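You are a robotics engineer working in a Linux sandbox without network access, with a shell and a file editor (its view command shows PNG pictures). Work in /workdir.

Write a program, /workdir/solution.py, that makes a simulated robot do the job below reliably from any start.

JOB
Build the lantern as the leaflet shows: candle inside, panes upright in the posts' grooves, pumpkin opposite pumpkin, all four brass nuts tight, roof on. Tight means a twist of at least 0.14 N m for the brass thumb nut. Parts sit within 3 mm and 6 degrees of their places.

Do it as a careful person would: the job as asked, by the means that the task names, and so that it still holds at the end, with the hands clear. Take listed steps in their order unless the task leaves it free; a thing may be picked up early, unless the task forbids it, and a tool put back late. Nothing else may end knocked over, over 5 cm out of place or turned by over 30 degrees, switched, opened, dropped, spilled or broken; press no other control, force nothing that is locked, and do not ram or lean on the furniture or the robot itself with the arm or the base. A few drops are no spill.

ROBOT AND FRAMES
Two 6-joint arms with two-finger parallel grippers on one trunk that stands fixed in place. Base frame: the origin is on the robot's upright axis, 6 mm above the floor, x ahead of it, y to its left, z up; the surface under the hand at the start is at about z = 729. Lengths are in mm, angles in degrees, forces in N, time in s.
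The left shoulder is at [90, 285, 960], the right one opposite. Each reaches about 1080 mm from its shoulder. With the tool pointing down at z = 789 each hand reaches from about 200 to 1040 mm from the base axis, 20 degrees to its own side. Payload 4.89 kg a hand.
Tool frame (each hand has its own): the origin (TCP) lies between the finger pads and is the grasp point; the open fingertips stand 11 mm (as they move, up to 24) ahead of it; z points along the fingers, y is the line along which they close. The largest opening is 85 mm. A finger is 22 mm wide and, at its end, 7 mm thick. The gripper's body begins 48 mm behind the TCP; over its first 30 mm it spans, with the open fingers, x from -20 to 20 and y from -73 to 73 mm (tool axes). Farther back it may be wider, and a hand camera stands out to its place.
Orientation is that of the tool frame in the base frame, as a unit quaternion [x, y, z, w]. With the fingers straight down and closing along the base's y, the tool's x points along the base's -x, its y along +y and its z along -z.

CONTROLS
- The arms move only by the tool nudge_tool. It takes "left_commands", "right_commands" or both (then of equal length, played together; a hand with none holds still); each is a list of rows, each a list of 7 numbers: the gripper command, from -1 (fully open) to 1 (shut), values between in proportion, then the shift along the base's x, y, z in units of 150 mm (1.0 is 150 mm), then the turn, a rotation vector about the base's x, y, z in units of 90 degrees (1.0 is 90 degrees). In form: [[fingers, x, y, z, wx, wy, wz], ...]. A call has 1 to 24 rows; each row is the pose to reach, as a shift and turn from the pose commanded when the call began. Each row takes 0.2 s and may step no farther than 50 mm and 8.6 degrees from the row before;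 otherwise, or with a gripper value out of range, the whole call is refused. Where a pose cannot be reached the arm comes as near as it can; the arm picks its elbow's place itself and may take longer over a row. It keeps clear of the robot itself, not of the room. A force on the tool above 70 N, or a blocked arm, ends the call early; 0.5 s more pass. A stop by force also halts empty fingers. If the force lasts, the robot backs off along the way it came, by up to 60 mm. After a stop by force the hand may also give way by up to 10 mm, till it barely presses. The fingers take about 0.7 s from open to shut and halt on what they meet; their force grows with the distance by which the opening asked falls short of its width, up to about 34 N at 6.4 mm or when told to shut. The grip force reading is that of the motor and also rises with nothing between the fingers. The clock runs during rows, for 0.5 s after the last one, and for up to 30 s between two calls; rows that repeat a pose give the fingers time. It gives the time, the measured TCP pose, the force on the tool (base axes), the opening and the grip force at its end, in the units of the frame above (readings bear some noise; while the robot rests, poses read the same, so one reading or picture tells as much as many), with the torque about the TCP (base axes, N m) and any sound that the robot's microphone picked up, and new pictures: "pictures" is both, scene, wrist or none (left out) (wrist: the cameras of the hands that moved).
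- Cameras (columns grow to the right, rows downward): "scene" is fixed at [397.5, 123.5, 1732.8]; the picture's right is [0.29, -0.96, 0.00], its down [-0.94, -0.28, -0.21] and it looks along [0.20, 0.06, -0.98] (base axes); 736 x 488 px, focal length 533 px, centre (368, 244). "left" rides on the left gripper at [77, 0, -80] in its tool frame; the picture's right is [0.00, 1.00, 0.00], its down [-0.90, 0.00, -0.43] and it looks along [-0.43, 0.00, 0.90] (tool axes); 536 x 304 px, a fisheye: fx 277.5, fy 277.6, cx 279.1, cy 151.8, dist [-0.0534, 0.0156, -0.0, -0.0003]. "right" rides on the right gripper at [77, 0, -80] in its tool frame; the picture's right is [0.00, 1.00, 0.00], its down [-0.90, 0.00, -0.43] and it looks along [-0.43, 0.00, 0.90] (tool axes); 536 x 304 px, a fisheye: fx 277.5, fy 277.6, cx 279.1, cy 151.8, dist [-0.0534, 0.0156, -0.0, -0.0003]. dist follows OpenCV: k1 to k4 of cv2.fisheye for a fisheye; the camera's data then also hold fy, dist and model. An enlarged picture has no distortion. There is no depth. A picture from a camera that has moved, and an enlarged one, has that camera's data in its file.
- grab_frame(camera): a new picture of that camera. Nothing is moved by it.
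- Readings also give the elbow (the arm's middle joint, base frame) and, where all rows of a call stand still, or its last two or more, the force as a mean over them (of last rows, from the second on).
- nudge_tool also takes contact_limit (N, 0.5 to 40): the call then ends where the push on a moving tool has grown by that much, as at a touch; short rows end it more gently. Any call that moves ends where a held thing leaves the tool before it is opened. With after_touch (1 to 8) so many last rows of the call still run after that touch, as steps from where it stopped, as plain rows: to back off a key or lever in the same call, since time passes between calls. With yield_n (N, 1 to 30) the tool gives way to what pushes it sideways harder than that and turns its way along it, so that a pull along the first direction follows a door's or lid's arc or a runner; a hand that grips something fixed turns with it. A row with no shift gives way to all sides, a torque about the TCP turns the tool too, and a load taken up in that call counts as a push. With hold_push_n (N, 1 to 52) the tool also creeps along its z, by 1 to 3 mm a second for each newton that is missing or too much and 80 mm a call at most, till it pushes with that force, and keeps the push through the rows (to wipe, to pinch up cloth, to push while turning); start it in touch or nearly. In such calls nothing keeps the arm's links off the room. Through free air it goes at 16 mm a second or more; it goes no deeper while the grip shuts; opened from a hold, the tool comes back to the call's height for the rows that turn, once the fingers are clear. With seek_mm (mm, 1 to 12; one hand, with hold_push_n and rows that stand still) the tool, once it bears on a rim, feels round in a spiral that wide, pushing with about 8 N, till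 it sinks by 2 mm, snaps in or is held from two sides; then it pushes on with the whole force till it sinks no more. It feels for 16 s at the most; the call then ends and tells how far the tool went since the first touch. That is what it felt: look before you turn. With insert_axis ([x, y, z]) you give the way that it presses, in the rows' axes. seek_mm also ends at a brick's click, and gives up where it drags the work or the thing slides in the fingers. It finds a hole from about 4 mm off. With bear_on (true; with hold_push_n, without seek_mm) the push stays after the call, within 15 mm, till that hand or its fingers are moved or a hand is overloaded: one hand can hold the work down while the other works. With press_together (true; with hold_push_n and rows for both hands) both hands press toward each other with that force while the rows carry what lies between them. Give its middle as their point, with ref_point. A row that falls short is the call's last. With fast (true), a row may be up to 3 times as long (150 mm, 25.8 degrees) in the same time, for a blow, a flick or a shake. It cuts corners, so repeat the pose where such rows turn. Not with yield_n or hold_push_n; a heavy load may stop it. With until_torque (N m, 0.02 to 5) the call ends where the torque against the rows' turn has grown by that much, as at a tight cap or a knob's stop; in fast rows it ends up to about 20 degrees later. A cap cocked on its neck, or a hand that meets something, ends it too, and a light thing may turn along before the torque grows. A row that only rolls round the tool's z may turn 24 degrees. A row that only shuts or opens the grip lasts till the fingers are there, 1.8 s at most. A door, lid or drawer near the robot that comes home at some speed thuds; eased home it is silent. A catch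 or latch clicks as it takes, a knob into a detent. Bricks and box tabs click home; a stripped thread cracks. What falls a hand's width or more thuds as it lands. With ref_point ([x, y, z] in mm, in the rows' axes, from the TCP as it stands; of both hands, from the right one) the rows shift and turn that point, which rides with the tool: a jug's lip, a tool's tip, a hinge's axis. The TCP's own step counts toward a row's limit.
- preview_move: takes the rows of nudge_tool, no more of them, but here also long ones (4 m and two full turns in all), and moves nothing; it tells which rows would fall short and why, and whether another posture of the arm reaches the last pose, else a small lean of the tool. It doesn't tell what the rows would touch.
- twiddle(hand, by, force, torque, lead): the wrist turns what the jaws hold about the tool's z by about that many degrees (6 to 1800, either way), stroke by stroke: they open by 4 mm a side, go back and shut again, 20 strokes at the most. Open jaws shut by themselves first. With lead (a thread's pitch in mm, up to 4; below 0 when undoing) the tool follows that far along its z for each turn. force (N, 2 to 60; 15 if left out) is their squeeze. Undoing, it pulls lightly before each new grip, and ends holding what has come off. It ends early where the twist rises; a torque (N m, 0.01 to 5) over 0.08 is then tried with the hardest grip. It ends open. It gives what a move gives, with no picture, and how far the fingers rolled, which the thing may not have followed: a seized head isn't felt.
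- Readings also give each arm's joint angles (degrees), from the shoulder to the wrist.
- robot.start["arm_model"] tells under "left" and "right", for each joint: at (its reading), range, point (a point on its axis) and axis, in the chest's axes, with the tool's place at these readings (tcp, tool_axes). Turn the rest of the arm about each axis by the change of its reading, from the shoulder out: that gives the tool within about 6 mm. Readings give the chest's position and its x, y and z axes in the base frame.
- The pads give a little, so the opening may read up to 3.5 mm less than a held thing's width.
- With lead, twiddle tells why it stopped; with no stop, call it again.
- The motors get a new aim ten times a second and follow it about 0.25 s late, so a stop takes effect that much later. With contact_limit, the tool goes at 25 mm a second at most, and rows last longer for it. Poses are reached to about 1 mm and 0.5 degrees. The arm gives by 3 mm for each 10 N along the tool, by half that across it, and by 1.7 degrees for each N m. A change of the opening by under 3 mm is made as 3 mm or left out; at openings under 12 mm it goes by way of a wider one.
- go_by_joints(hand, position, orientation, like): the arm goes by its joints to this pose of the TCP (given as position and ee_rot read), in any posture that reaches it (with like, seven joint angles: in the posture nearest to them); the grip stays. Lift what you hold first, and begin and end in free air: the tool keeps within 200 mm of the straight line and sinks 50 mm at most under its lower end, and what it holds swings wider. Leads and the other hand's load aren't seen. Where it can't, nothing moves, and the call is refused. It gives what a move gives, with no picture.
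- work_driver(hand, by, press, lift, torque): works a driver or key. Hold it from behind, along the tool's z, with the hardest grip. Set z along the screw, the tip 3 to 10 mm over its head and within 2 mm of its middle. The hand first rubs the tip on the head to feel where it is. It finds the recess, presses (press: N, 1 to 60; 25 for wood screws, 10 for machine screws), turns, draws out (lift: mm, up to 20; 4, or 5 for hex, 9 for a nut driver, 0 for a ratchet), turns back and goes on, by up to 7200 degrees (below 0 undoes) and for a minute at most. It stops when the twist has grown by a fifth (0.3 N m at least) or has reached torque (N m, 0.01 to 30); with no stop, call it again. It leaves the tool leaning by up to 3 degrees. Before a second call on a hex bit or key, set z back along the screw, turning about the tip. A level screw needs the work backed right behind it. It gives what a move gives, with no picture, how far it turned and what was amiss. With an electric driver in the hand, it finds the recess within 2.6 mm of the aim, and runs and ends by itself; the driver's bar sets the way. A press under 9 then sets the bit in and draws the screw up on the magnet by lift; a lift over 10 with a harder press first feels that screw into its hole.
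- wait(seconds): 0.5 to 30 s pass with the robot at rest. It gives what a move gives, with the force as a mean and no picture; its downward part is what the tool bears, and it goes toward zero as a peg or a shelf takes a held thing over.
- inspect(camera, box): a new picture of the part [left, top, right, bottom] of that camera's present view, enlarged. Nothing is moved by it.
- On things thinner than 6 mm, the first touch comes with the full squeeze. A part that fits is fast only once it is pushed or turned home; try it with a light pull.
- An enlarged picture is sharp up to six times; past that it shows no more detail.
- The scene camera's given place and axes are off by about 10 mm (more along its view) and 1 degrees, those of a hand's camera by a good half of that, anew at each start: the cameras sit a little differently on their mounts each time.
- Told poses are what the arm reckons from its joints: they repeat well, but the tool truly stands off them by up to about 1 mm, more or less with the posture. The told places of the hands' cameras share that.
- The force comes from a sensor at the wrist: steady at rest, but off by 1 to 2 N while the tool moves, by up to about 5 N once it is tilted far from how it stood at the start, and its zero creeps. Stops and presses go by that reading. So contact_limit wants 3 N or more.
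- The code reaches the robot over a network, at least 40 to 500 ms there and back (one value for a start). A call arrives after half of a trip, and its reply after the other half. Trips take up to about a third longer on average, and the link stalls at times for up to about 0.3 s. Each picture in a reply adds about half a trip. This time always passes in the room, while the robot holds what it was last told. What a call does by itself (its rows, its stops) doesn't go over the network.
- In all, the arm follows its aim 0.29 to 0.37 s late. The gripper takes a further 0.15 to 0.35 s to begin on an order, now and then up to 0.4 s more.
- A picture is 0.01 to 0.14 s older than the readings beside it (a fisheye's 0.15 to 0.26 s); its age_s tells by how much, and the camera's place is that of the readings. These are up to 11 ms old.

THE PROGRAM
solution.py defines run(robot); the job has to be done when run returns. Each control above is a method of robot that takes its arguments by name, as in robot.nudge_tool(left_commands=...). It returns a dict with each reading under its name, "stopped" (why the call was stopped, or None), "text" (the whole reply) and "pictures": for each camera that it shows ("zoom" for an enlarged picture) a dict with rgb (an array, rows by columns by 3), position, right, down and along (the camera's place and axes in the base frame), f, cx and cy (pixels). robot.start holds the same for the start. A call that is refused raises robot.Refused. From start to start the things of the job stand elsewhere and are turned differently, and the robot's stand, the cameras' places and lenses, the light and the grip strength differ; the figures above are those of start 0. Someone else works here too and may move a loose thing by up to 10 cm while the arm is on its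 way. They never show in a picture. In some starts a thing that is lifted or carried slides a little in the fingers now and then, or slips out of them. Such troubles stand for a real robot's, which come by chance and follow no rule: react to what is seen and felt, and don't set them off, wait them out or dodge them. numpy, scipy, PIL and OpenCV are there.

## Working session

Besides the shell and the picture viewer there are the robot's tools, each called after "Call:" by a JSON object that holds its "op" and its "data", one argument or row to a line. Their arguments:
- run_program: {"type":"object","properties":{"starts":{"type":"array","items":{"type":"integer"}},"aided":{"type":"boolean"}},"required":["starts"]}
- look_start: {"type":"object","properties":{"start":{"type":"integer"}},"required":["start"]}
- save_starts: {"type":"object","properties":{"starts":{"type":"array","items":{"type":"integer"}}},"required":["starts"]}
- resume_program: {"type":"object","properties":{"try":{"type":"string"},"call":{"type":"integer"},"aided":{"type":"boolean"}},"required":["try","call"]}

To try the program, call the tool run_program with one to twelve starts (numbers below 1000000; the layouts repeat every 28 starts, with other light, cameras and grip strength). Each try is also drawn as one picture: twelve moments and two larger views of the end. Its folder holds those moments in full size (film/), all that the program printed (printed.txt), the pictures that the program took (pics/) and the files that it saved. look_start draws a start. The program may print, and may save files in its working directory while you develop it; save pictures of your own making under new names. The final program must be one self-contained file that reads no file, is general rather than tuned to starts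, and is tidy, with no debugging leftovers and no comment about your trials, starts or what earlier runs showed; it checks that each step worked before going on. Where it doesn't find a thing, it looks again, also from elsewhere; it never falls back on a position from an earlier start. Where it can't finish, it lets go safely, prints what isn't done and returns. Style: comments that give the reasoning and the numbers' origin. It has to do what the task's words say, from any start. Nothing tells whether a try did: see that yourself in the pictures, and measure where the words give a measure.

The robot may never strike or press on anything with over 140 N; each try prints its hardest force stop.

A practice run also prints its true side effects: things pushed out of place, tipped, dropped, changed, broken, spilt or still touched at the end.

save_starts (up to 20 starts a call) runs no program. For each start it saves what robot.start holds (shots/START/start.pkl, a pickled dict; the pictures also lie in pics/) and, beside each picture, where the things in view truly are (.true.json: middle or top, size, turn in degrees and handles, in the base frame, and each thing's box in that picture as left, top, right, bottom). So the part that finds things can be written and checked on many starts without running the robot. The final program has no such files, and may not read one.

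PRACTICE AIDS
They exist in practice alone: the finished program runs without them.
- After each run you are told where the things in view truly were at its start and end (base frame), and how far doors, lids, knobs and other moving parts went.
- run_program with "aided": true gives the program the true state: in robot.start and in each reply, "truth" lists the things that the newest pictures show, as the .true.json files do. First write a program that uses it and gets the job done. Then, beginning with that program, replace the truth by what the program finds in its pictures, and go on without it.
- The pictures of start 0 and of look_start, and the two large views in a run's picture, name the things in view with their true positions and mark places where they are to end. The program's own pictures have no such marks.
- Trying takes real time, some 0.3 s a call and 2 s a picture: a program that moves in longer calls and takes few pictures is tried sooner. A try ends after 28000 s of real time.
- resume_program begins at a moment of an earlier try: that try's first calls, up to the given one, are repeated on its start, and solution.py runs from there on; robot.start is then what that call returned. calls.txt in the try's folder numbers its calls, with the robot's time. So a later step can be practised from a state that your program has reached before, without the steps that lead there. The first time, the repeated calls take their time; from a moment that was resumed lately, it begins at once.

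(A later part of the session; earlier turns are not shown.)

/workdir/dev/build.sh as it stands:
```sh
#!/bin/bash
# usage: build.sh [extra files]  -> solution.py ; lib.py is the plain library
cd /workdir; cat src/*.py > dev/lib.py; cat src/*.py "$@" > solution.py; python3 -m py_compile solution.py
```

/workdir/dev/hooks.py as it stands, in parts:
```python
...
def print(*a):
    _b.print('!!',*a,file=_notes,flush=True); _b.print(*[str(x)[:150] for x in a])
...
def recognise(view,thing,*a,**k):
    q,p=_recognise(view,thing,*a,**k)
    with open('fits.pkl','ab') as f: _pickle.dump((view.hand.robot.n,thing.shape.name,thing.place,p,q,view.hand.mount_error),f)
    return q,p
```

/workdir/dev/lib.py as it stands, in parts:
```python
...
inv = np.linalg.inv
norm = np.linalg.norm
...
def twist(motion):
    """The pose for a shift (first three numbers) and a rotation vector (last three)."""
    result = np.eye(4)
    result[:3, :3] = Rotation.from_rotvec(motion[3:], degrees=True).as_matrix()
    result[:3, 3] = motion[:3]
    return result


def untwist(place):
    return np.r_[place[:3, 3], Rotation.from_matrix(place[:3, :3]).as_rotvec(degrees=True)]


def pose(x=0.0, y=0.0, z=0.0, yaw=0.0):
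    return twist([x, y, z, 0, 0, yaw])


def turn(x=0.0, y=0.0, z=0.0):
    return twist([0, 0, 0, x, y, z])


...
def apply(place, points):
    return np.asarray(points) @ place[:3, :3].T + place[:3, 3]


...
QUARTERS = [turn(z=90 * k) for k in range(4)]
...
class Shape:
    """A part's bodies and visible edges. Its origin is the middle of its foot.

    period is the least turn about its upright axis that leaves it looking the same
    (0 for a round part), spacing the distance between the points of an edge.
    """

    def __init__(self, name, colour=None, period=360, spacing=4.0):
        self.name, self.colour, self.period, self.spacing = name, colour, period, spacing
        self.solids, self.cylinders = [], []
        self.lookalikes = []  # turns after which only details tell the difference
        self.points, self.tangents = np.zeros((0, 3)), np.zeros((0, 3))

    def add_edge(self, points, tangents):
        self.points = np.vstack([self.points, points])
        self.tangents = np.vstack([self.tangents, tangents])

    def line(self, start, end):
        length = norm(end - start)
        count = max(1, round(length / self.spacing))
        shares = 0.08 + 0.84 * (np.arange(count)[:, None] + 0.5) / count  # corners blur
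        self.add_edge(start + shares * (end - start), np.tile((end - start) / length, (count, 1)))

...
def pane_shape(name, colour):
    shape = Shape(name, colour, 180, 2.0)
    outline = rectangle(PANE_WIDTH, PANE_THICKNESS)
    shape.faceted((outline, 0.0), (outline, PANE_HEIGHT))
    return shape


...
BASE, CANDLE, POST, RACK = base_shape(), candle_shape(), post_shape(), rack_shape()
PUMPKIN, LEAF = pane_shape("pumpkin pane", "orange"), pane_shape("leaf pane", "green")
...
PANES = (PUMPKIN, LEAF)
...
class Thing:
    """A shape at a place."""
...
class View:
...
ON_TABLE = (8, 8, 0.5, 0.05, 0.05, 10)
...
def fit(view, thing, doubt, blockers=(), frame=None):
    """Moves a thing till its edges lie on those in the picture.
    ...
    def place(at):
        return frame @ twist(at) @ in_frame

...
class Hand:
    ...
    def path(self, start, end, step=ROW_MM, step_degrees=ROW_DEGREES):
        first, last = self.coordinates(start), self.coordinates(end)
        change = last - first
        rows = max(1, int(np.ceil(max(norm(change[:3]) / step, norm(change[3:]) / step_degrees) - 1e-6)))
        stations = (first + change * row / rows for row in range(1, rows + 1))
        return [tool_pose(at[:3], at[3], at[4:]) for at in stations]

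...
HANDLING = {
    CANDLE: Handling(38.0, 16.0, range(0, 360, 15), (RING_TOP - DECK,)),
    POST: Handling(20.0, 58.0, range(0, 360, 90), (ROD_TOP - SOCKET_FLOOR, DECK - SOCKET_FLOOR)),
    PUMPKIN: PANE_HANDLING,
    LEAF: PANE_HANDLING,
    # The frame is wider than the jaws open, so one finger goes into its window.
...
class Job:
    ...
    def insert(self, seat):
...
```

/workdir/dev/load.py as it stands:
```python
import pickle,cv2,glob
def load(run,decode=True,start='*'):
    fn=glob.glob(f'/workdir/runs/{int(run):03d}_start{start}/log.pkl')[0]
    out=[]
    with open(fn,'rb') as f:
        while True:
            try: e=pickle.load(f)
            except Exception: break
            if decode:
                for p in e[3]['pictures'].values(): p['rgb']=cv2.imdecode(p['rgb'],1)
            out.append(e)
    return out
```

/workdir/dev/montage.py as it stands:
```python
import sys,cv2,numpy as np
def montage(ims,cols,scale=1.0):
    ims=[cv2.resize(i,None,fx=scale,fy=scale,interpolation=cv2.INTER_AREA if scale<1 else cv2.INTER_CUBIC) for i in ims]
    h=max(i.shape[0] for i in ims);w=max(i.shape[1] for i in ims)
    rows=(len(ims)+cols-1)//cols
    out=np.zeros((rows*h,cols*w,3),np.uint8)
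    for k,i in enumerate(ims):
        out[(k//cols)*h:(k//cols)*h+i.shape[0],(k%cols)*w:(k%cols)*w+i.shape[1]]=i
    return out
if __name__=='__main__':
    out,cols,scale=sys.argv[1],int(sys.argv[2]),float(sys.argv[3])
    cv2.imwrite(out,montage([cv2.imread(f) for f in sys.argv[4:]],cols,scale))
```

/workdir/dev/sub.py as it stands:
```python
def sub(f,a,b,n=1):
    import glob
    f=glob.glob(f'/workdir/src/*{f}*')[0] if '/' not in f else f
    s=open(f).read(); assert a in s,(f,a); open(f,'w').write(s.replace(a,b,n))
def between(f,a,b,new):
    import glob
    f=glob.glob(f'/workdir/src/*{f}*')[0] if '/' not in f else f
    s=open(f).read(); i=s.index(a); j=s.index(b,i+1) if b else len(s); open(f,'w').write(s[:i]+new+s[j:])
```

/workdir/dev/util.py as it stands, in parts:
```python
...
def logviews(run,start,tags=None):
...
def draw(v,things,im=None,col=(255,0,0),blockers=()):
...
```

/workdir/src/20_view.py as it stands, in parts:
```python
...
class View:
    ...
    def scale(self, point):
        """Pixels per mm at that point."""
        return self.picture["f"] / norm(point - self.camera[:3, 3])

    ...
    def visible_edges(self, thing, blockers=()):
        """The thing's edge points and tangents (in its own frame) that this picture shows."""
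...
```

```bash
cd /workdir && cat > tmp/a.py <<'E'
import sys; sys.path.insert(0,'dev')
from util import *
def analyse(run,start='*',side='left'):
    L=load(run,False,start); st=L[0][3]; M=st['arm_model'][side]
    C=np.eye(4); C[:3,:3]=np.array(st['chest axes']).T; C[:3,3]=st['chest position']
    def jac(q):
        T=C.copy(); S=[]
        for a0,p,ax,qi in zip(M['at'],M['point'],M['axis'],q):
            S.append((apply(T,p),T[:3,:3]@ax)); T=T@pose(*p)@turn(*np.array(ax)*(qi-a0))@inv(pose(*p))
        tcp=apply(T,M['tcp'])
        return np.array([np.r_[np.cross(ax,tcp-p)*np.pi/180,ax] for p,ax in S]).T[:,[0,1,3,4,5,6]]
    def tool(r):
        p=pose(*r[side+'_position']); p[:3,:3]=Rotation.from_quat(r[side+'_ee_rot']).as_matrix(); return p
    d=lambda a,b: np.r_[(a-b)[:3,3],untwist(a@inv(b))[3:]]
    aim=tool(st); out=[]; prev=tool(st)
    for n,name,kw,r,tag in L[1:]:
        if name!='nudge_tool' or side+'_commands' not in kw: continue
        P=[aim]
        for row in kw[side+'_commands']:
            p=turn(*np.array(row[4:])*90)@aim; p[:3,3]=aim[:3,3]+np.array(row[1:4])*150; P.append(p)
        a0=aim; aim=P[-1]
        if r['stopped']: aim=aim.copy(); aim[2,3]=tool(r)[2,3]
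        J=inv(jac(r[side+'_joint angles']))
        out.append((n,J@d(aim,a0),J@d(tool(r),aim),d(tool(r),aim),bool(r['stopped']),J@d(tool(r),prev))); prev=tool(r)
    return out
if __name__=='__main__':
  for n,step,e,c,s,mv in analyse(14,12):
    if 186<n<262: print(n,'cmd',step,'moved',mv,'err',e,'S'*s)
E
python3 tmp/a.py
```

```text
187 cmd [-0.26  1.54  0.56  0.74 -0.76 -0.45] moved [-0.26  1.63  0.31  0.32 -0.61 -0.39] err [-0.08 -0.09  0.14  0.06 -0.03  0.1 ] 
189 cmd [-0.    0.31  0.46  0.77 -0.    0.  ] moved [0.04 0.28 0.57 0.93 0.14 0.16] err [-0.04 -0.12  0.25  0.22  0.11  0.26] 
190 cmd [ 0.02  0.11 -0.31 -0.46 -0.01 -0.26] moved [-0.05  0.03 -0.06 -0.11 -0.13 -0.63] err [-0.11 -0.21  0.5   0.56 -0.01 -0.11] 
191 cmd [ 0.04  0.05 -0.15 -0.21  0.07  0.22] moved [ 0.17  0.23 -0.66 -0.95  0.23  0.17] err [ 0.02 -0.03 -0.01 -0.18  0.15 -0.16] 
192 cmd [-0.06 -0.09  0.24  0.36 -0.06  0.12] moved [-0.12 -0.28  0.56  0.78 -0.12  0.46] err [-0.04 -0.23  0.31  0.23  0.09  0.19] 
193 cmd [-0.    0.18  0.26  0.45 -0.    0.  ] moved [-0.02  0.17  0.41  0.71 -0.09 -0.02] err [-0.07 -0.24  0.45  0.49  0.    0.16] S
194 cmd [ 0.05  0.02 -0.5  -0.77  0.1  -0.24] moved [ 0.07  0.22 -0.82 -1.23  0.21 -0.51] err [-0.05 -0.04  0.14  0.03  0.11 -0.11] 
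195 cmd [-0.01  0.07 -0.11 -0.04  0.   -0.01] moved [ 0.    0.03 -0.19 -0.16 -0.    0.  ] err [-0.04 -0.08  0.06 -0.09  0.11 -0.11] 
196 cmd [-0.03 -0.17  0.4   0.58 -0.11  0.27] moved [-0.09 -0.32  0.67  0.99 -0.21  0.49] err [-0.11 -0.23  0.33  0.32  0.01  0.11] 
197 cmd [ 0.04  0.09 -0.16 -0.24  0.06 -0.13] moved [ 0.04  0.09 -0.05 -0.08 -0.03  0.04] err [-0.1  -0.24  0.44  0.48 -0.08  0.29] 
198 cmd [ 0.01  0.04 -0.13 -0.2   0.08 -0.16] moved [ 0.09  0.28 -0.58 -0.82  0.24 -0.49] err [-0.02  0.   -0.01 -0.14  0.08 -0.04] 
199 cmd [-0.    0.13  0.19  0.32 -0.    0.  ] moved [-0.    0.13  0.16  0.29  0.   -0.  ] err [-0.02  0.   -0.04 -0.17  0.08 -0.04] S
200 cmd [-0.07 -0.33  0.22  0.24 -0.11  0.23] moved [-0.05 -0.44  0.52  0.68 -0.1   0.53] err [ 0.   -0.11  0.25  0.27  0.09  0.26] 
201 cmd [-0.04 -0.09  0.14  0.05  0.   -0.04] moved [-0.1  -0.11  0.18  0.06  0.   -0.1 ] err [-0.06 -0.13  0.29  0.28  0.09  0.21] 
202 cmd [ 0.03  0.14 -0.33 -0.46 -0.01 -0.25] moved [ 0.03 -0.08 -0.04 -0.1  -0.11 -0.55] err [-0.06 -0.35  0.58  0.64 -0.   -0.09] 
203 cmd [ 0.    0.13 -0.18 -0.22  0.06  0.18] moved [ 0.07  0.37 -0.56 -0.82  0.21  0.07] err [ 0.01 -0.11  0.2   0.04  0.15 -0.2 ] 
204 cmd [-0.04 -0.09  0.16  0.28 -0.07  0.14] moved [-0.06  0.01 -0.01 -0.   -0.    0.4 ] err [-0.02 -0.02  0.03 -0.24  0.21  0.06] 
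205 cmd [-0.    0.12  0.18  0.3  -0.    0.  ] moved [ 0.01  0.18  0.02  0.2  -0.    0.01] err [-0.01  0.04 -0.13 -0.35  0.21  0.07] S
206 cmd [-0.01 -0.34  0.24  0.24 -0.11 -0.18] moved [-0.05 -0.41  0.39  0.5  -0.23 -0.04] err [-0.04 -0.02  0.02 -0.09  0.08  0.2 ] 
207 cmd [ 0.05 -0.04  0.07  0.03 -0.    0.05] moved [ 0.06 -0.01  0.   -0.01 -0.    0.06] err [-0.03  0.01 -0.05 -0.12  0.08  0.21] 
208 cmd [ 0.03  0.03 -0.08 -0.23  0.13 -0.14] moved [-0.   -0.13  0.23  0.1   0.01 -0.58] err [-0.06 -0.16  0.27  0.21 -0.04 -0.23] 
209 cmd [ 0.02  0.1  -0.19 -0.2   0.07  0.26] moved [ 0.04  0.03 -0.03 -0.03  0.1   0.73] err [-0.04 -0.23  0.43  0.38 -0.    0.24] 
210 cmd [-0.01  0.08 -0.17 -0.18  0.01 -0.18] moved [ 0.01  0.12 -0.19 -0.07  0.   -0.1 ] err [-0.02 -0.19  0.41  0.49 -0.01  0.32] 
211 cmd [-0.    0.13  0.19  0.32 -0.    0.  ] moved [-0.06  0.12  0.16  0.28  0.    0.05] err [-0.08 -0.19  0.38  0.45 -0.01  0.37] S
212 cmd [ 0.04 -0.11 -0.26 -0.52  0.02 -0.25] moved [ 0.09  0.01 -0.5  -0.98  0.13 -0.6 ] err [-0.03 -0.08  0.15 -0.01  0.1   0.02] 
213 cmd [ 0.04  0.09 -0.14 -0.05 -0.    0.04] moved [ 0.01  0.11 -0.17 -0.06 -0.    0.12] err [-0.06 -0.06  0.12 -0.02  0.1   0.1 ] 
214 cmd [-0.02 -0.14  0.26  0.47 -0.11  0.28] moved [ 0.02 -0.17  0.32  0.65 -0.12 -0.09] err [-0.02 -0.09  0.18  0.16  0.09 -0.27] 
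215 cmd [-0.02  0.02 -0.04 -0.1   0.01  0.22] moved [-0.05 -0.03  0.06  0.05 -0.12  0.64] err [-0.05 -0.14  0.27  0.31 -0.04  0.15] 
216 cmd [ 0.01  0.04 -0.07 -0.14  0.08 -0.16] moved [-0.   -0.01 -0.01 -0.01  0.   -0.  ] err [-0.05 -0.19  0.33  0.44 -0.11  0.31] 
217 cmd [ 0.    0.14  0.21  0.35 -0.    0.  ] moved [-0.02  0.07  0.36  0.43  0.   -0.02] err [-0.07 -0.26  0.49  0.52 -0.11  0.29] S
218 cmd [ 0.03  0.01 -0.46 -0.62  0.13 -0.25] moved [ 0.06  0.17 -0.78 -1.14  0.24 -0.52] err [-0.05 -0.11  0.17  0.01 -0.    0.02] 
219 cmd [-0.05 -0.02  0.04  0.01  0.   -0.05] moved [-0.08  0.05 -0.07 -0.03  0.   -0.08] err [-0.08 -0.04  0.06 -0.03 -0.   -0.02] 
220 cmd [ 0.01 -0.22  0.43  0.55 -0.11  0.31] moved [ 0.02 -0.29  0.6   0.82 -0.12  0.49] err [-0.07 -0.1   0.23  0.23 -0.02  0.17] 
221 cmd [-0.01  0.04 -0.1  -0.16  0.01 -0.11] moved [ 0. -0.  0.  0.  0. -0.] err [-0.06 -0.14  0.34  0.38 -0.03  0.28] 
222 cmd [-0.01  0.04 -0.11 -0.16  0.01 -0.11] moved [ 0.02  0.11 -0.35 -0.49  0.06 -0.33] err [-0.04 -0.07  0.1   0.05  0.03  0.05] 
223 cmd [-0.    0.14  0.21  0.35 -0.    0.  ] moved [-0.    0.17  0.18  0.36  0.   -0.  ] err [-0.04 -0.04  0.07  0.06  0.03  0.05] S
224 cmd [-0.03 -0.22 -0.02 -0.14 -0.05  0.15] moved [ 0.   -0.16 -0.09 -0.25 -0.    0.  ] err [-0.    0.02 -0.   -0.06  0.08 -0.1 ] 
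225 cmd [-0.01  0.12 -0.19 -0.07  0.   -0.01] moved [-0.    0.01 -0.02 -0.01  0.   -0.  ] err [ 0.01 -0.09  0.17  0.01  0.08 -0.08] 
226 cmd [-0.05  0.05 -0.1   0.05 -0.05  0.14] moved [-0.06  0.11 -0.29 -0.18  0.   -0.06] err [-0.01 -0.03 -0.02 -0.22  0.13 -0.28] 
227 cmd [ 0.01 -0.04  0.11  0.13 -0.03  0.12] moved [-0.   -0.    0.    0.   -0.01  0.58] err [-0.02  0.01 -0.13 -0.35  0.15  0.18] 
228 cmd [ 0.01 -0.04  0.11  0.13 -0.03 -0.23] moved [-0.05 -0.18  0.42  0.62 -0.14 -0.4 ] err [-0.08 -0.13  0.18  0.14  0.03  0.01] 
229 cmd [0.   0.12 0.18 0.3  0.   0.  ] moved [-0.    0.15  0.19  0.34  0.   -0.  ] err [-0.08 -0.1   0.19  0.18  0.03  0.01] S
230 cmd [ 0.07 -0.03 -0.42 -0.74  0.1   0.02] moved [ 0.06 -0.16 -0.13 -0.29 -0.    0.06] err [-0.09 -0.23  0.48  0.64 -0.06  0.04] 
231 cmd [-0.06 -0.07  0.1   0.04  0.   -0.06] moved [-0.03 -0.04  0.03 -0.12 -0.03 -0.02] err [-0.06 -0.2   0.4   0.48 -0.09  0.08] 
232 cmd [-0.02  0.1  -0.22 -0.29  0.13 -0.07] moved [ 0.01  0.24 -0.54 -0.82  0.23  0.01] err [-0.04 -0.05  0.08 -0.04  0.02  0.16] 
233 cmd [-0.01 -0.09  0.19  0.31 -0.06 -0.05] moved [-0.  0. -0. -0. -0.  0.] err [-0.03  0.03 -0.11 -0.36  0.08  0.2 ] 
234 cmd [-0.01 -0.09  0.19  0.31 -0.06 -0.05] moved [-0.08 -0.32  0.68  0.99 -0.21 -0.09] err [-0.09 -0.21  0.38  0.32 -0.06  0.16] 
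235 cmd [-0.    0.13  0.19  0.32 -0.    0.  ] moved [ 0.    0.11  0.2   0.31 -0.    0.  ] err [-0.09 -0.22  0.39  0.31 -0.06  0.16] S
236 cmd [ 0.06  0.07 -0.58 -0.8   0.1   0.01] moved [ 0.1   0.32 -1.04 -1.36  0.2   0.11] err [-0.05  0.03 -0.08 -0.25  0.04  0.25] 
237 cmd [-0.02 -0.1   0.16  0.06  0.   -0.02] moved [-0.03 -0.2   0.36  0.27  0.03 -0.03] err [-0.06 -0.08  0.13 -0.04  0.07  0.24] 
238 cmd [-0.03 -0.14  0.26  0.35 -0.13 -0.08] moved [-0.08 -0.24  0.53  0.82 -0.23 -0.09] err [-0.11 -0.17  0.41  0.43 -0.03  0.24] 
239 cmd [ 0.03  0.06 -0.16 -0.28  0.06  0.  ] moved [ 0. -0.  0.  0.  0. -0.] err [-0.14 -0.23  0.57  0.71 -0.09  0.24] 
240 cmd [ 0.03  0.06 -0.17 -0.28  0.06  0.  ] moved [ 0.13  0.28 -0.73 -1.09  0.21 -0.44] err [-0.04 -0.02  0.01 -0.1   0.07 -0.2 ] 
241 cmd [0.   0.16 0.24 0.4  0.   0.  ] moved [-0.    0.14  0.29  0.55  0.03 -0.  ] err [-0.04 -0.04  0.06  0.04  0.09 -0.21] S
242 cmd [-0.08 -0.31  0.16  0.09 -0.14  0.45] moved [-0.08 -0.44  0.39  0.37 -0.26  0.73] err [-0.04 -0.16  0.3   0.33 -0.04  0.08] 
243 cmd [ 0.03 -0.07  0.11  0.04 -0.    0.03] moved [ 0.01 -0.16  0.27  0.2   0.14  0.01] err [-0.07 -0.25  0.45  0.48  0.1   0.06] 
244 cmd [ 0.02  0.22 -0.39 -0.44 -0.01 -0.26] moved [ 0.14  0.41 -0.79 -0.99  0.1  -0.33] err [ 0.05 -0.06  0.06 -0.07  0.21 -0.01] 
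245 cmd [-0.07 -0.12  0.24  0.33 -0.06  0.04] moved [-0.08 -0.    0.    0.    0.   -0.08] err [ 0.04  0.06 -0.18 -0.4   0.28 -0.13] 
246 cmd [-0.02 -0.11  0.24  0.33 -0.07  0.09] moved [-0.04 -0.3   0.64  0.95 -0.1   0.54] err [ 0.02 -0.13  0.22  0.22  0.24  0.32] 
247 cmd [ 0.    0.12  0.18  0.31  0.   -0.  ] moved [-0.01  0.16  0.14  0.3   0.   -0.01] err [ 0.01 -0.09  0.18  0.21  0.24  0.31] S
248 cmd [ 0.02 -0.05 -0.39 -0.7  -0.01 -0.38] moved [ 0.06 -0.11 -0.18 -0.29  0.   -0.52] err [ 0.05 -0.15  0.39  0.63  0.25  0.17] 
249 cmd [ 0.06 -0.    0.01  0.   -0.    0.06] moved [ 0.07 -0.02  0.01 -0.   -0.    0.07] err [ 0.06 -0.17  0.39  0.62  0.25  0.18] 
250 cmd [-0.05  0.07 -0.21 -0.4  -0.01  0.13] moved [-0.07  0.15 -0.37 -0.84  0.1  -0.08] err [ 0.04 -0.09  0.23  0.18  0.36 -0.02] 
251 cmd [ 0.01 -0.05  0.1   0.26 -0.07  0.12] moved [ 0.07 -0.01 -0.06  0.04  0.02  0.07] err [ 0.1  -0.06  0.07 -0.04  0.46 -0.07] 
252 cmd [-0.03 -0.04  0.13  0.24 -0.08  0.08] moved [-0.17 -0.15  0.3   0.36 -0.42  0.18] err [-0.04 -0.17  0.23  0.08  0.11  0.03] 
253 cmd [0.   0.13 0.19 0.31 0.   0.  ] moved [-0.    0.18  0.15  0.32  0.   -0.  ] err [-0.04 -0.12  0.2   0.09  0.11  0.03] S
254 cmd [ 0.12 -0.1  -0.24 -0.31  0.29 -0.04] moved [-0.   -0.09 -0.14 -0.23 -0.   -0.  ] err [-0.17 -0.12  0.3   0.18 -0.17  0.07] 
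255 cmd [ 0.06  0.07 -0.1  -0.04 -0.    0.06] moved [ 0.09  0.06 -0.25 -0.19 -0.    0.09] err [-0.13 -0.12  0.15  0.02 -0.17  0.11] 
256 cmd [ 0.08  0.    0.05  0.07  0.29 -0.08] moved [0.2  0.07 0.1  0.29 0.49 0.21] err [-0.01 -0.05  0.2   0.25  0.03  0.41] 
257 cmd [-0.07 -0.04 -0.03 -0.13 -0.12 -0.18] moved [-0.09 -0.05 -0.06 -0.11  0.01 -0.67] err [-0.02 -0.06  0.17  0.27  0.16 -0.08] 
258 cmd [-0.02 -0.01  0.   -0.07 -0.13  0.22] moved [-0.04 -0.1   0.16  0.   -0.25  0.29] err [-0.04 -0.15  0.33  0.33  0.04 -0.01] 
259 cmd [0.   0.14 0.2  0.34 0.   0.  ] moved [ 0.02  0.09  0.22  0.31 -0.    0.02] err [-0.02 -0.19  0.34  0.31  0.04  0.01] S
260 cmd [-0.01 -0.02 -0.38 -0.43  0.04  0.06] moved [-0.03  0.03 -0.38 -0.35  0.   -0.03] err [-0.04 -0.15  0.35  0.39  0.   -0.08] 
261 cmd [ 0.02  0.1  -0.16 -0.06 -0.    0.02] moved [ 0.02  0.09 -0.16 -0.07 -0.    0.02] err [-0.04 -0.15  0.34  0.38  0.   -0.08] 
```

```bash
cd /workdir && cat > tmp/b.py <<'E'
import sys; sys.path.insert(0,'dev')
from util import *
L=load(14,False,12); side='left'
def tool(r):
    p=pose(*r[side+'_position']); p[:3,:3]=Rotation.from_quat(r[side+'_ee_rot']).as_matrix(); return p
d=lambda a,b: np.r_[(a-b)[:3,3],untwist(a@inv(b))[3:]]
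aim=tool(L[0][3]); prev=aim; rows=[]
for n,name,kw,r,tag in L[1:]:
    if name!='nudge_tool' or side+'_commands' not in kw: continue
    row=kw[side+'_commands'][-1]
    p=turn(*np.array(row[4:])*90)@aim; p[:3,3]=aim[:3,3]+np.array(row[1:4])*150
    a0=aim; aim=p
    if r['stopped']: aim[2,3]=tool(r)[2,3]
    rows.append((n,d(aim,a0),d(prev,aim),d(tool(r),aim),bool(r['stopped']),r['left_joint angles'])); prev=tool(r)
for n,c,w,e,s,q in rows:
    if 186<n<245: print(n,'cmd',c,'would',w[3:],'err',e,'S'*s,q[4:])
big=np.array([e for n,c,w,e,s,q in rows if norm(c[:3])>20 and not s]); print('big',big.mean(0),big.std(0),len(big))
big=np.array([e for n,c,w,e,s,q in rows if norm(c[3:])>5 and not s]); print('bigrot',big.mean(0),big.std(0),len(big))
big=np.array([e for n,c,w,e,s,q in rows if norm(c[:3])<3 and not s]); print('small',big.mean(0),big.std(0),len(big))
E
python3 tmp/b.py
```

```text
187 cmd [ -0.41  -0.07 -21.11  -0.57   1.45  -0.17] would [ 0.34 -1.7   0.31] err [-0.36  0.92  0.04 -0.03 -0.    0.19]  [110.2, 89.3, 17.9]
189 cmd [ 0.  0. -6.  0.  0.  0.] would [-0.03 -0.    0.19] err [-0.46  1.02 -0.16  0.1  -0.11  0.3 ]  [111.0, 89.3, 17.9]
190 cmd [ 0.02 -0.31  0.36  0.02  0.26 -0.29] would [ 0.08 -0.37  0.59] err [-0.48  1.33 -0.63 -0.05 -0.27  0.01]  [111.0, 89.3, 17.4]
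191 cmd [ 0.01 -0.19  0.28  0.09  0.09  0.18] would [-0.14 -0.36 -0.17] err [-0.69  0.52  0.1   0.16  0.12 -0.18]  [110.1, 89.5, 17.5]
192 cmd [ 0.13  0.41 -0.32 -0.09 -0.2   0.18] would [ 0.25  0.32 -0.36] err [-0.82  1.01  0.52  0.07 -0.15  0.23]  [110.9, 89.3, 17.9]
193 cmd [ 0.    0.   -3.48  0.    0.    0.  ] would [ 0.07 -0.15  0.23] err [-0.62  0.91  0.   -0.04 -0.28  0.23] S [111.4, 89.3, 17.9]
194 cmd [ 0.02 -0.11  2.5   0.14  0.27 -0.29] would [-0.17 -0.55  0.52] err [-0.53  1.12 -0.6   0.12  0.05 -0.07]  [110.4, 89.5, 17.4]
195 cmd [ 0.55  0.    0.   -0.    0.   -0.  ] would [ 0.12  0.05 -0.07] err [-0.48  1.02  0.3   0.12  0.05 -0.07]  [110.2, 89.5, 17.4]
196 cmd [-0.13 -0.11 -0.3  -0.15 -0.33  0.3 ] would [ 0.27  0.38 -0.37] err [-0.35  1.33  0.6  -0.02 -0.22  0.22]  [111.0, 89.3, 17.9]
197 cmd [-0.08 -0.19 -0.18  0.08  0.16 -0.17] would [-0.1  -0.38  0.39] err [-0.47  0.92  0.07 -0.11 -0.27  0.39]  [111.1, 89.3, 17.9]
198 cmd [ 0.04  0.17  0.24  0.09  0.09 -0.17] would [-0.2  -0.36  0.56] err [-0.41  0.65 -0.17  0.1   0.12 -0.02]  [110.3, 89.5, 17.5]
199 cmd [ 0.    0.   -2.47  0.    0.    0.  ] would [ 0.1   0.12 -0.02] err [-0.31  0.65  0.    0.1   0.12 -0.02] S [110.6, 89.5, 17.5]
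200 cmd [-0.13  0.39  2.5  -0.15 -0.33  0.3 ] would [ 0.25  0.45 -0.32] err [-0.47  0.46 -0.3   0.08 -0.14  0.26]  [111.1, 89.3, 17.9]
201 cmd [-0.55  0.55  0.   -0.    0.    0.  ] would [ 0.08 -0.14  0.26] err [-0.42  1.11 -0.3   0.08 -0.14  0.26]  [111.2, 89.3, 17.8]
202 cmd [ 0.12 -0.46  0.3   0.02  0.26 -0.29] would [ 0.06 -0.4   0.55] err [-0.84  0.77  0.5  -0.06 -0.41 -0.03]  [111.0, 89.3, 17.4]
203 cmd [ 0.25  0.2  -0.48  0.09  0.16  0.18] would [-0.15 -0.57 -0.21] err [-1.09  0.67 -0.22  0.15  0.03 -0.22]  [110.4, 89.5, 17.4]
204 cmd [ 0.25  0.14  0.24 -0.09 -0.2   0.18] would [ 0.24  0.22 -0.4 ] err [-1.04  1.23 -0.46  0.24  0.22  0.07]  [110.4, 89.5, 17.8]
205 cmd [ 0.    0.   -2.36 -0.    0.    0.  ] would [0.24 0.22 0.07] err [-0.44  1.03  0.    0.24  0.22  0.07] S [110.6, 89.5, 17.9]
206 cmd [-0.48 -0.26  2.5  -0.16 -0.33 -0.17] would [0.4  0.55 0.24] err [-0.25  0.89 -0.    0.1   0.07  0.24]  [111.1, 89.3, 17.8]
207 cmd [-0.55 -0.55  0.   -0.    0.    0.  ] would [0.1  0.07 0.24] err [-0.    0.74  0.1   0.1   0.07  0.24]  [111.0, 89.3, 17.9]
208 cmd [-0.43  0.29 -0.1   0.15  0.16 -0.17] would [-0.05 -0.09  0.42] err [-0.67  0.66 -0.   -0.06 -0.09 -0.16]  [111.1, 89.3, 17.4]
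209 cmd [0.4  0.05 0.06 0.09 0.1  0.24] would [-0.15 -0.19 -0.41] err [-1.07  0.6  -0.16 -0.02 -0.17  0.28]  [111.1, 89.3, 17.9]
210 cmd [ 0.4   0.05  0.12  0.02  0.09 -0.17] would [-0.04 -0.26  0.45] err [-0.57  0.25 -0.28 -0.04 -0.26  0.34]  [111.1, 89.3, 17.9]
211 cmd [ 0.    0.   -2.48  0.    0.    0.  ] would [-0.04 -0.26  0.34] err [-0.27  0.95  0.   -0.04 -0.26  0.45] S [111.4, 89.3, 17.9]
212 cmd [-0.53 -0.31  2.5   0.03  0.15 -0.28] would [-0.07 -0.41  0.74] err [-0.83  0.86 -0.3   0.11  0.07  0.04]  [110.4, 89.5, 17.4]
213 cmd [ 0.55 -0.55  0.   -0.    0.    0.  ] would [0.11 0.07 0.04] err [-0.58  1.21 -0.3   0.11  0.07  0.16]  [110.3, 89.5, 17.5]
214 cmd [ 0.32 -0.26  0.3  -0.15 -0.33  0.3 ] would [ 0.26  0.39 -0.14] err [-0.4   0.68 -0.1   0.07 -0.08 -0.25]  [110.9, 89.3, 17.5]
215 cmd [-0.11  0.32 -0.12  0.02  0.09  0.25] would [ 0.05 -0.17 -0.5 ] err [-0.29  0.45  0.02 -0.06 -0.18  0.2 ]  [110.9, 89.3, 18.0]
216 cmd [-0.11  0.26 -0.12  0.09  0.09 -0.17] would [-0.15 -0.27  0.37] err [-0.18  0.19  0.24 -0.15 -0.27  0.37]  [110.9, 89.3, 18.0]
217 cmd [ 0.    0.   -2.76  0.   -0.    0.  ] would [-0.15 -0.27  0.37] err [-0.78  0.49  0.   -0.15 -0.27  0.37] S [111.4, 89.3, 17.9]
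218 cmd [ 0.42  0.14  2.5   0.15  0.16 -0.29] would [-0.29 -0.43  0.65] err [-0.89  0.65 -0.1   0.01  0.06  0.07]  [110.3, 89.5, 17.5]
219 cmd [ 0.    0.55  0.   -0.    0.    0.  ] would [0.01 0.06 0.07] err [-0.19  1.   -0.1   0.01  0.06  0.07]  [110.3, 89.5, 17.4]
220 cmd [-0.58 -0.51  0.1  -0.15 -0.33  0.3 ] would [ 0.16  0.38 -0.23] err [-0.31  0.82 -0.3  -0.03 -0.09  0.24]  [111.1, 89.3, 17.9]
221 cmd [ 0.07  0.11  0.12  0.02  0.09 -0.1 ] would [-0.05 -0.18  0.34] err [-0.38  0.7  -0.42 -0.05 -0.18  0.34]  [111.1, 89.3, 17.9]
222 cmd [ 0.07  0.11  0.12  0.02  0.09 -0.1 ] would [-0.07 -0.26  0.44] err [-0.24  0.59  0.16  0.03 -0.03  0.09]  [110.6, 89.4, 17.6]
223 cmd [ 0.    0.   -2.74  0.    0.    0.  ] would [ 0.03 -0.03  0.09] err [-0.04  0.59  0.    0.03 -0.03  0.09] S [110.9, 89.4, 17.6]
224 cmd [-0.28  0.19  2.5  -0.06 -0.09  0.18] would [ 0.08  0.06 -0.09] err [-0.16  0.4  -0.3   0.08  0.06 -0.09]  [110.6, 89.4, 17.6]
225 cmd [ 1.  0.  0. -0.  0. -0.] would [ 0.08  0.06 -0.09] err [-1.06  0.4  -0.3   0.08  0.06 -0.09]  [110.7, 89.4, 17.6]
226 cmd [ 1.02  0.19  0.3  -0.06 -0.09  0.18] would [ 0.14  0.15 -0.28] err [-0.68  0.72  0.1   0.14  0.15 -0.28]  [110.5, 89.4, 17.5]
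227 cmd [-0.23 -0.19 -0.24 -0.04 -0.05  0.11] would [ 0.18  0.2  -0.39] err [-0.44  0.9   0.34  0.18  0.21  0.19]  [110.5, 89.4, 18.0]
228 cmd [-0.23 -0.19 -0.24 -0.04 -0.06 -0.24] would [0.22 0.26 0.43] err [-0.21  1.09  0.38  0.02 -0.1   0.08]  [111.0, 89.3, 17.6]
229 cmd [ 0.    0.   -2.32  0.    0.    0.  ] would [ 0.02 -0.1   0.08] err [-0.11  1.09  0.    0.02 -0.1   0.08] S [111.3, 89.3, 17.6]
230 cmd [-0.48 -0.31  2.5   0.14  0.27 -0.05] would [-0.12 -0.37  0.13] err [-0.13  0.8  -0.1  -0.12 -0.37  0.13]  [111.0, 89.3, 17.7]
231 cmd [-0.29  0.71  0.   -0.    0.   -0.  ] would [-0.12 -0.37  0.13] err [-0.44  0.4  -0.1  -0.13 -0.26  0.14]  [111.1, 89.3, 17.7]
232 cmd [ 0.32  0.69  0.1   0.15  0.16 -0.06] would [-0.28 -0.41  0.2 ] err [-0.56  0.6  -0.1   0.03  0.07  0.19]  [110.3, 89.5, 17.7]
233 cmd [ 0.07 -0.12  0.   -0.09 -0.2  -0.03] would [0.12 0.27 0.23] err [-0.63  0.73 -0.11  0.12  0.27  0.23]  [110.3, 89.5, 17.7]
234 cmd [ 0.07 -0.12  0.   -0.09 -0.2  -0.03] would [0.22 0.47 0.26] err [-0.81  0.95 -0.11 -0.08 -0.13  0.25]  [111.1, 89.3, 17.6]
235 cmd [ 0.    0.   -2.51  0.    0.    0.  ] would [-0.08 -0.13  0.25] err [-0.91  0.95  0.   -0.08 -0.13  0.25] S [111.4, 89.3, 17.6]
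236 cmd [ 0.32 -0.31  2.5   0.14  0.27 -0.05] would [-0.22 -0.4   0.3 ] err [-0.33  0.86 -0.1   0.08  0.2   0.31]  [110.2, 89.5, 17.7]
237 cmd [-0.71  0.29  0.   -0.    0.   -0.  ] would [0.08 0.2  0.31] err [-0.72  1.16 -0.2   0.09  0.08  0.31]  [110.3, 89.5, 17.6]
238 cmd [-0.18 -0.21  0.2  -0.17 -0.22 -0.05] would [0.26 0.3  0.36] err [-0.44  1.27 -0.5  -0.05 -0.19  0.35]  [111.1, 89.3, 17.6]
239 cmd [-0.17 -0.07  0.18  0.08  0.16 -0.03] would [-0.13 -0.35  0.38] err [-0.27  1.34 -0.69 -0.13 -0.35  0.38]  [111.1, 89.3, 17.6]
240 cmd [-0.17 -0.07  0.18  0.08  0.16 -0.03] would [-0.22 -0.52  0.41] err [-0.29  0.81 -0.07  0.07  0.08 -0.16]  [110.2, 89.5, 17.2]
241 cmd [ 0.    0.   -3.17  0.    0.    0.  ] would [ 0.07  0.08 -0.16] err [ 0.01  0.91  0.    0.08 -0.03 -0.16] S [110.7, 89.5, 17.2]
242 cmd [-0.38  0.39  2.5  -0.16 -0.21  0.53] would [ 0.24  0.18 -0.69] err [-0.41  0.42  0.1  -0.06 -0.19  0.12]  [111.1, 89.4, 17.9]
243 cmd [-0.71 -0.29  0.   -0.    0.    0.  ] would [-0.06 -0.19  0.12] err [-0.6   1.32  0.1   0.06 -0.29  0.12]  [111.2, 89.3, 17.9]
244 cmd [ 0.61 -0.41 -0.1   0.02  0.26 -0.29] would [ 0.04 -0.55  0.41] err [-0.71  0.42  0.1   0.22  0.03 -0.06]  [110.4, 89.5, 17.6]
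big [-0.26  0.51 -0.06 -0.03 -0.05  0.07] [0.26 0.29 0.3  0.12 0.12 0.15] 95
bigrot [-0.16  0.54 -0.06 -0.02 -0.07  0.08] [0.27 0.29 0.24 0.13 0.12 0.14] 34
small [ 0.51  0.05 -0.12  0.02 -0.25  0.15] [1.19 0.93 0.66 0.16 0.29 0.2 ] 362
```

```bash
cd /workdir
PYTHONPATH=dev python3 - <<'E'
from sub import *
sub('10_','''    (0 for a round part), spacing the distance between the points of an edge.
    """

    def __init__(self, name, colour=None, period=360, spacing=4.0):
        self.name, self.colour, self.period, self.spacing = name, colour, period, spacing
''','''    (0 for a round part), spacing the distance between the points of an edge, and
    fewest their least number.
    """

    def __init__(self, name, colour=None, period=360, spacing=4.0, fewest=1):
        self.name, self.colour, self.period, self.spacing, self.fewest = name, colour, period, spacing, fewest
''')
sub('10_','count = max(1, round(length / self.spacing))','count = max(self.fewest, round(length / self.spacing))')
sub('10_','''    shape = Shape(name, colour, 180, 2.0)
''','''    # The hand's camera sees it edge-on, where only the short edges tell its place.
    shape = Shape(name, colour, 180, 7.0, fewest=10)
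''')
E
dev/build.sh; cat > tmp/c.py <<'E'
import sys,time; sys.path.insert(0,'dev')
from util import *
V={v.n:v for v in logviews(14,12)}
err=twist([3.97,-2.14,-0.46,0.03,-0.45,-0.99]); ims=[]
for shape,ns in ((PUMPKIN,(436,439,471,474)),(LEAF,(500,503)),(CANDLE,(68,71)),(POST,(97,100,126,129,152,155,185,188))):
  for n in ns:
    v=V[n]; v.hand.mount_error=err
    held=Thing(shape,v.tool@inv(HANDLING[shape].grasps[0]))
    pads=v.tool@pose(z=12)@turn(x=90)
    t=time.time()
    q,p=recognise(v,held,0.1,[0],(1.5,0.02,0.3,0.3,0.3,0.02),frame=pads)
    q2,p2=recognise(v,Thing(shape,p),10,np.arange(-15,15.1,1.5),(3,3,0.3,0.3,0.3,5),frame=pads,alike=False)
    f=lambda p:np.r_[(inv(v.tool)@p)[:3,3]-inv(HANDLING[shape].grasps[0])[:3,3],np.degrees((inv(v.tool)@p)[:2,2])]
    print(n,shape.name,f'{q:.2f}',f(p),f'{q2:.2f}',f(p2),f'{time.time()-t:.1f}s')
    if shape in PANES or n in(97,126): ims.append(draw(v,[Thing(shape,p2)]))
cv2.imwrite('tmp/m1.png',montage(ims,4,0.9))
E
python3 tmp/c.py
```

```text
436 pumpkin pane 0.68 [ 0.65  0.01 -0.    0.01 -0.05] 0.86 [-0.43 -0.    0.31  0.53 -0.07] 0.2s
439 pumpkin pane 0.79 [ 0.68  0.05 -0.    0.   -0.08] 0.82 [-3.26 -0.12  1.72  1.59 -0.05] 0.1s
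471 pumpkin pane 0.35 [-0.    0.13  0.    0.   -0.09] 0.76 [-6.75 -0.02  0.96  0.31 -0.1 ] 0.1s
474 pumpkin pane 0.48 [ 0.04  0.18  0.   -0.   -0.02] 0.82 [-4.51  0.15 -4.44  1.07  0.07] 0.1s
500 leaf pane 0.76 [-0.4  -0.02 -0.   -0.   -0.09] 0.83 [-0.01  0.01 -0.38 -0.09 -0.09] 0.1s
503 leaf pane 0.74 [-0.33 -0.03 -0.    0.   -0.07] 0.80 [-2.33 -0.04  0.77  0.84 -0.1 ] 0.1s
68 candle 0.78 [-0.47  0.18 -0.    0.   -0.39] 0.80 [-0.29  0.14 -0.26  0.07 -0.38] 0.2s
71 candle 0.76 [-0.46  0.15 -0.    0.   -0.34] 0.79 [-0.25  0.09 -0.28  0.05 -0.3 ] 0.2s
97 post 0.77 [-0.43 -0.06  0.    0.    0.05] 0.80 [-0.67 -0.06  0.53 -0.23  0.  ] 0.2s
100 post 0.78 [-0.39 -0.05  0.    0.    0.04] 0.84 [-0.36 -0.01 -0.4   0.42  0.04] 0.2s
126 post 0.70 [ 0.12  0.41 -0.   -0.   -0.37] 0.84 [ 1.13  0.52 -0.57 -0.26 -0.46] 0.2s
129 post 0.71 [ 0.11  0.41 -0.   -0.   -0.37] 0.86 [ 1.1   0.51 -0.57 -0.25 -0.45] 0.2s
152 post 0.71 [-0.31  0.05  0.    0.   -0.14] 0.84 [-0.78 -0.02  1.11 -0.39 -0.06] 0.2s
155 post 0.73 [-0.27  0.08  0.    0.   -0.16] 0.84 [-0.69  0.    0.97 -0.37 -0.07] 0.2s
185 post 0.78 [-0.23  0.06 -0.   -0.   -0.2 ] 0.91 [ 0.88  0.19 -0.79 -0.18 -0.29] 0.2s
188 post 0.79 [-0.23  0.04 -0.   -0.   -0.19] 0.91 [ 0.85  0.16 -0.75 -0.19 -0.26] 0.2s
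```

View /workdir/tmp/m1.png

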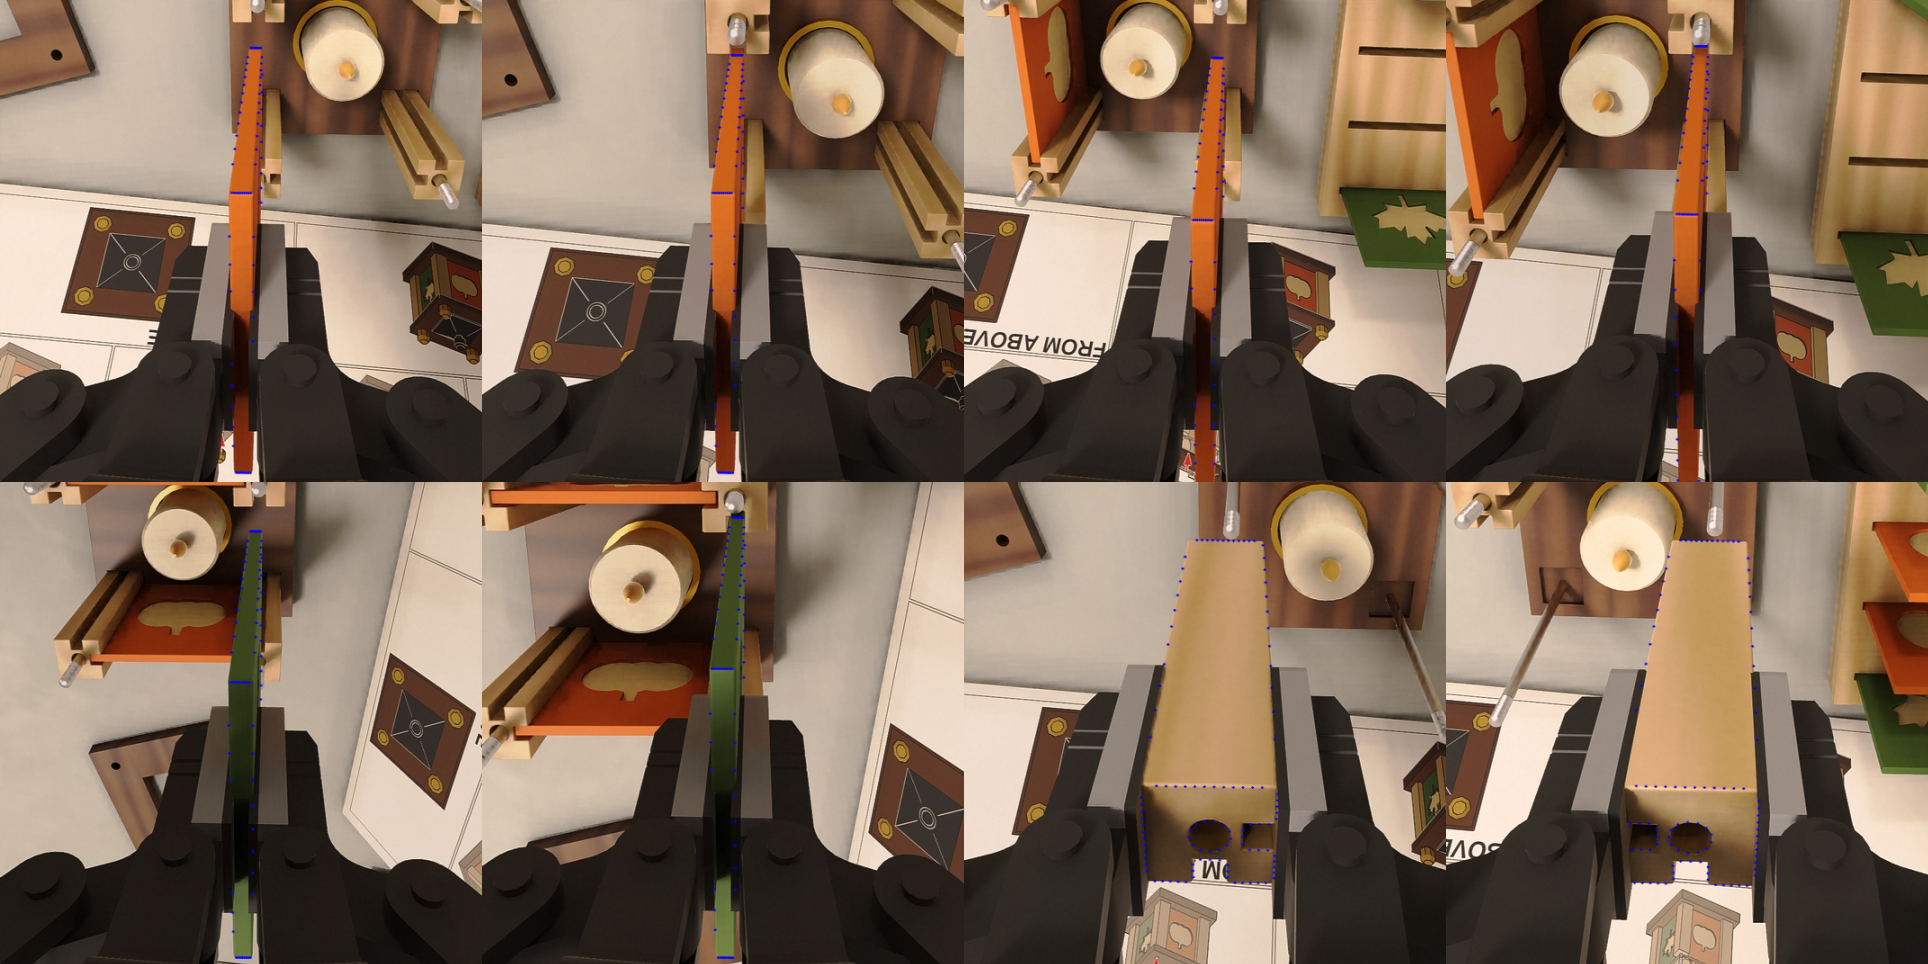

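```bash
cd /workdir && cat > tmp/c.py <<'E'
import sys,time; sys.path.insert(0,'dev')
from util import *
V={v.n:v for v in logviews(14,12)}
err=twist([3.97,-2.14,-0.46,0.03,-0.45,-0.99]); ims=[]
S={}
with open('runs/014_start12/states.pkl','rb') as f:
    while f.peek(1): n,s=pickle.load(f); S[n]=s
cases=[(84,twist([508.69,447.37,728.4,0,0,-26.9])),(86,twist([508.69,447.37,728.4,0,0,-26.9])),(113,twist([577.74,467.56,728.47,0,0,-105.72])),(115,twist([577.74,467.56,728.47,0,0,-105.72])),
(139,twist([531.92,368.18,728.4,0,0,-113.03])),(141,twist([531.92,368.18,728.4,0,0,-113.03])),(172,twist([823.69,477.1,728.37,0,0,168.22])),(174,twist([823.69,477.1,728.37,0,0,168.22]))]
for n in (111,137,170,421): cases.append((n,S[n]['lantern']@S[n]['built'][-1][1]))
for n,p in cases:
    v=V[n]; v.hand.mount_error=err
    q,p=recognise(v,Thing(POST,p),3,[0],ON_TABLE,alike=False)
    out=[]
    for Q in QUARTERS:
        t=Thing(POST,p@Q); q,pp=fit(v,t,ON_TABLE); k=len(v.visible_edges(t)[0]); out.append((q,k,(q-.45)*k))
    print(n,' | '.join(f'{q:.2f} {k} {s:5.1f}' for q,k,s in out),v.scale(p[:3,3]).round(1))
    if n in(111,137,170,421): ims+= [v.picture['rgb'][...,::-1].copy(),draw(v,[Thing(POST,p)])]
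cv2.imwrite('tmp/m1.png',montage(ims,4,0.9))
E
python3 tmp/c.py
```

```text
84 0.95 132  65.9 | 0.73 152  42.8 | 0.60 172  25.6 | 0.77 152  49.0 4.5
86 0.80 110  38.7 | 0.59 130  18.4 | 0.53 129  10.4 | 0.73 109  30.1 5.3
113 0.88 152  65.3 | 0.79 132  45.0 | 0.61 152  23.6 | 0.70 172  42.8 4.5
115 0.90 109  48.6 | 0.80 110  38.3 | 0.58 130  16.6 | 0.66 129  26.6 5.3
139 0.89 152  67.3 | 0.81 132  47.7 | 0.62 152  25.3 | 0.72 172  46.0 4.5
141 0.86 109  44.8 | 0.77 110  35.5 | 0.56 130  14.8 | 0.63 129  23.8 5.4
172 0.81 172  62.1 | 0.78 152  49.8 | 0.69 132  31.3 | 0.75 152  45.6 4.2
174 0.73 129  36.0 | 0.64 129  24.9 | 0.55 109  11.2 | 0.65 109  22.3 5.3
111 0.85 152  60.1 | 0.69 172  40.7 | 0.56 152  17.0 | 0.72 132  35.7 5.4
137 0.72 152  40.5 | 0.71 132  34.9 | 0.56 152  16.8 | 0.58 172  22.5 5.4
170 0.71 172  44.0 | 0.67 152  32.8 | 0.69 132  31.1 | 0.76 152  46.9 5.3
421 0.84 172  66.8 | 0.75 152  45.8 | 0.67 132  29.6 | 0.77 152  49.3 5.2
```

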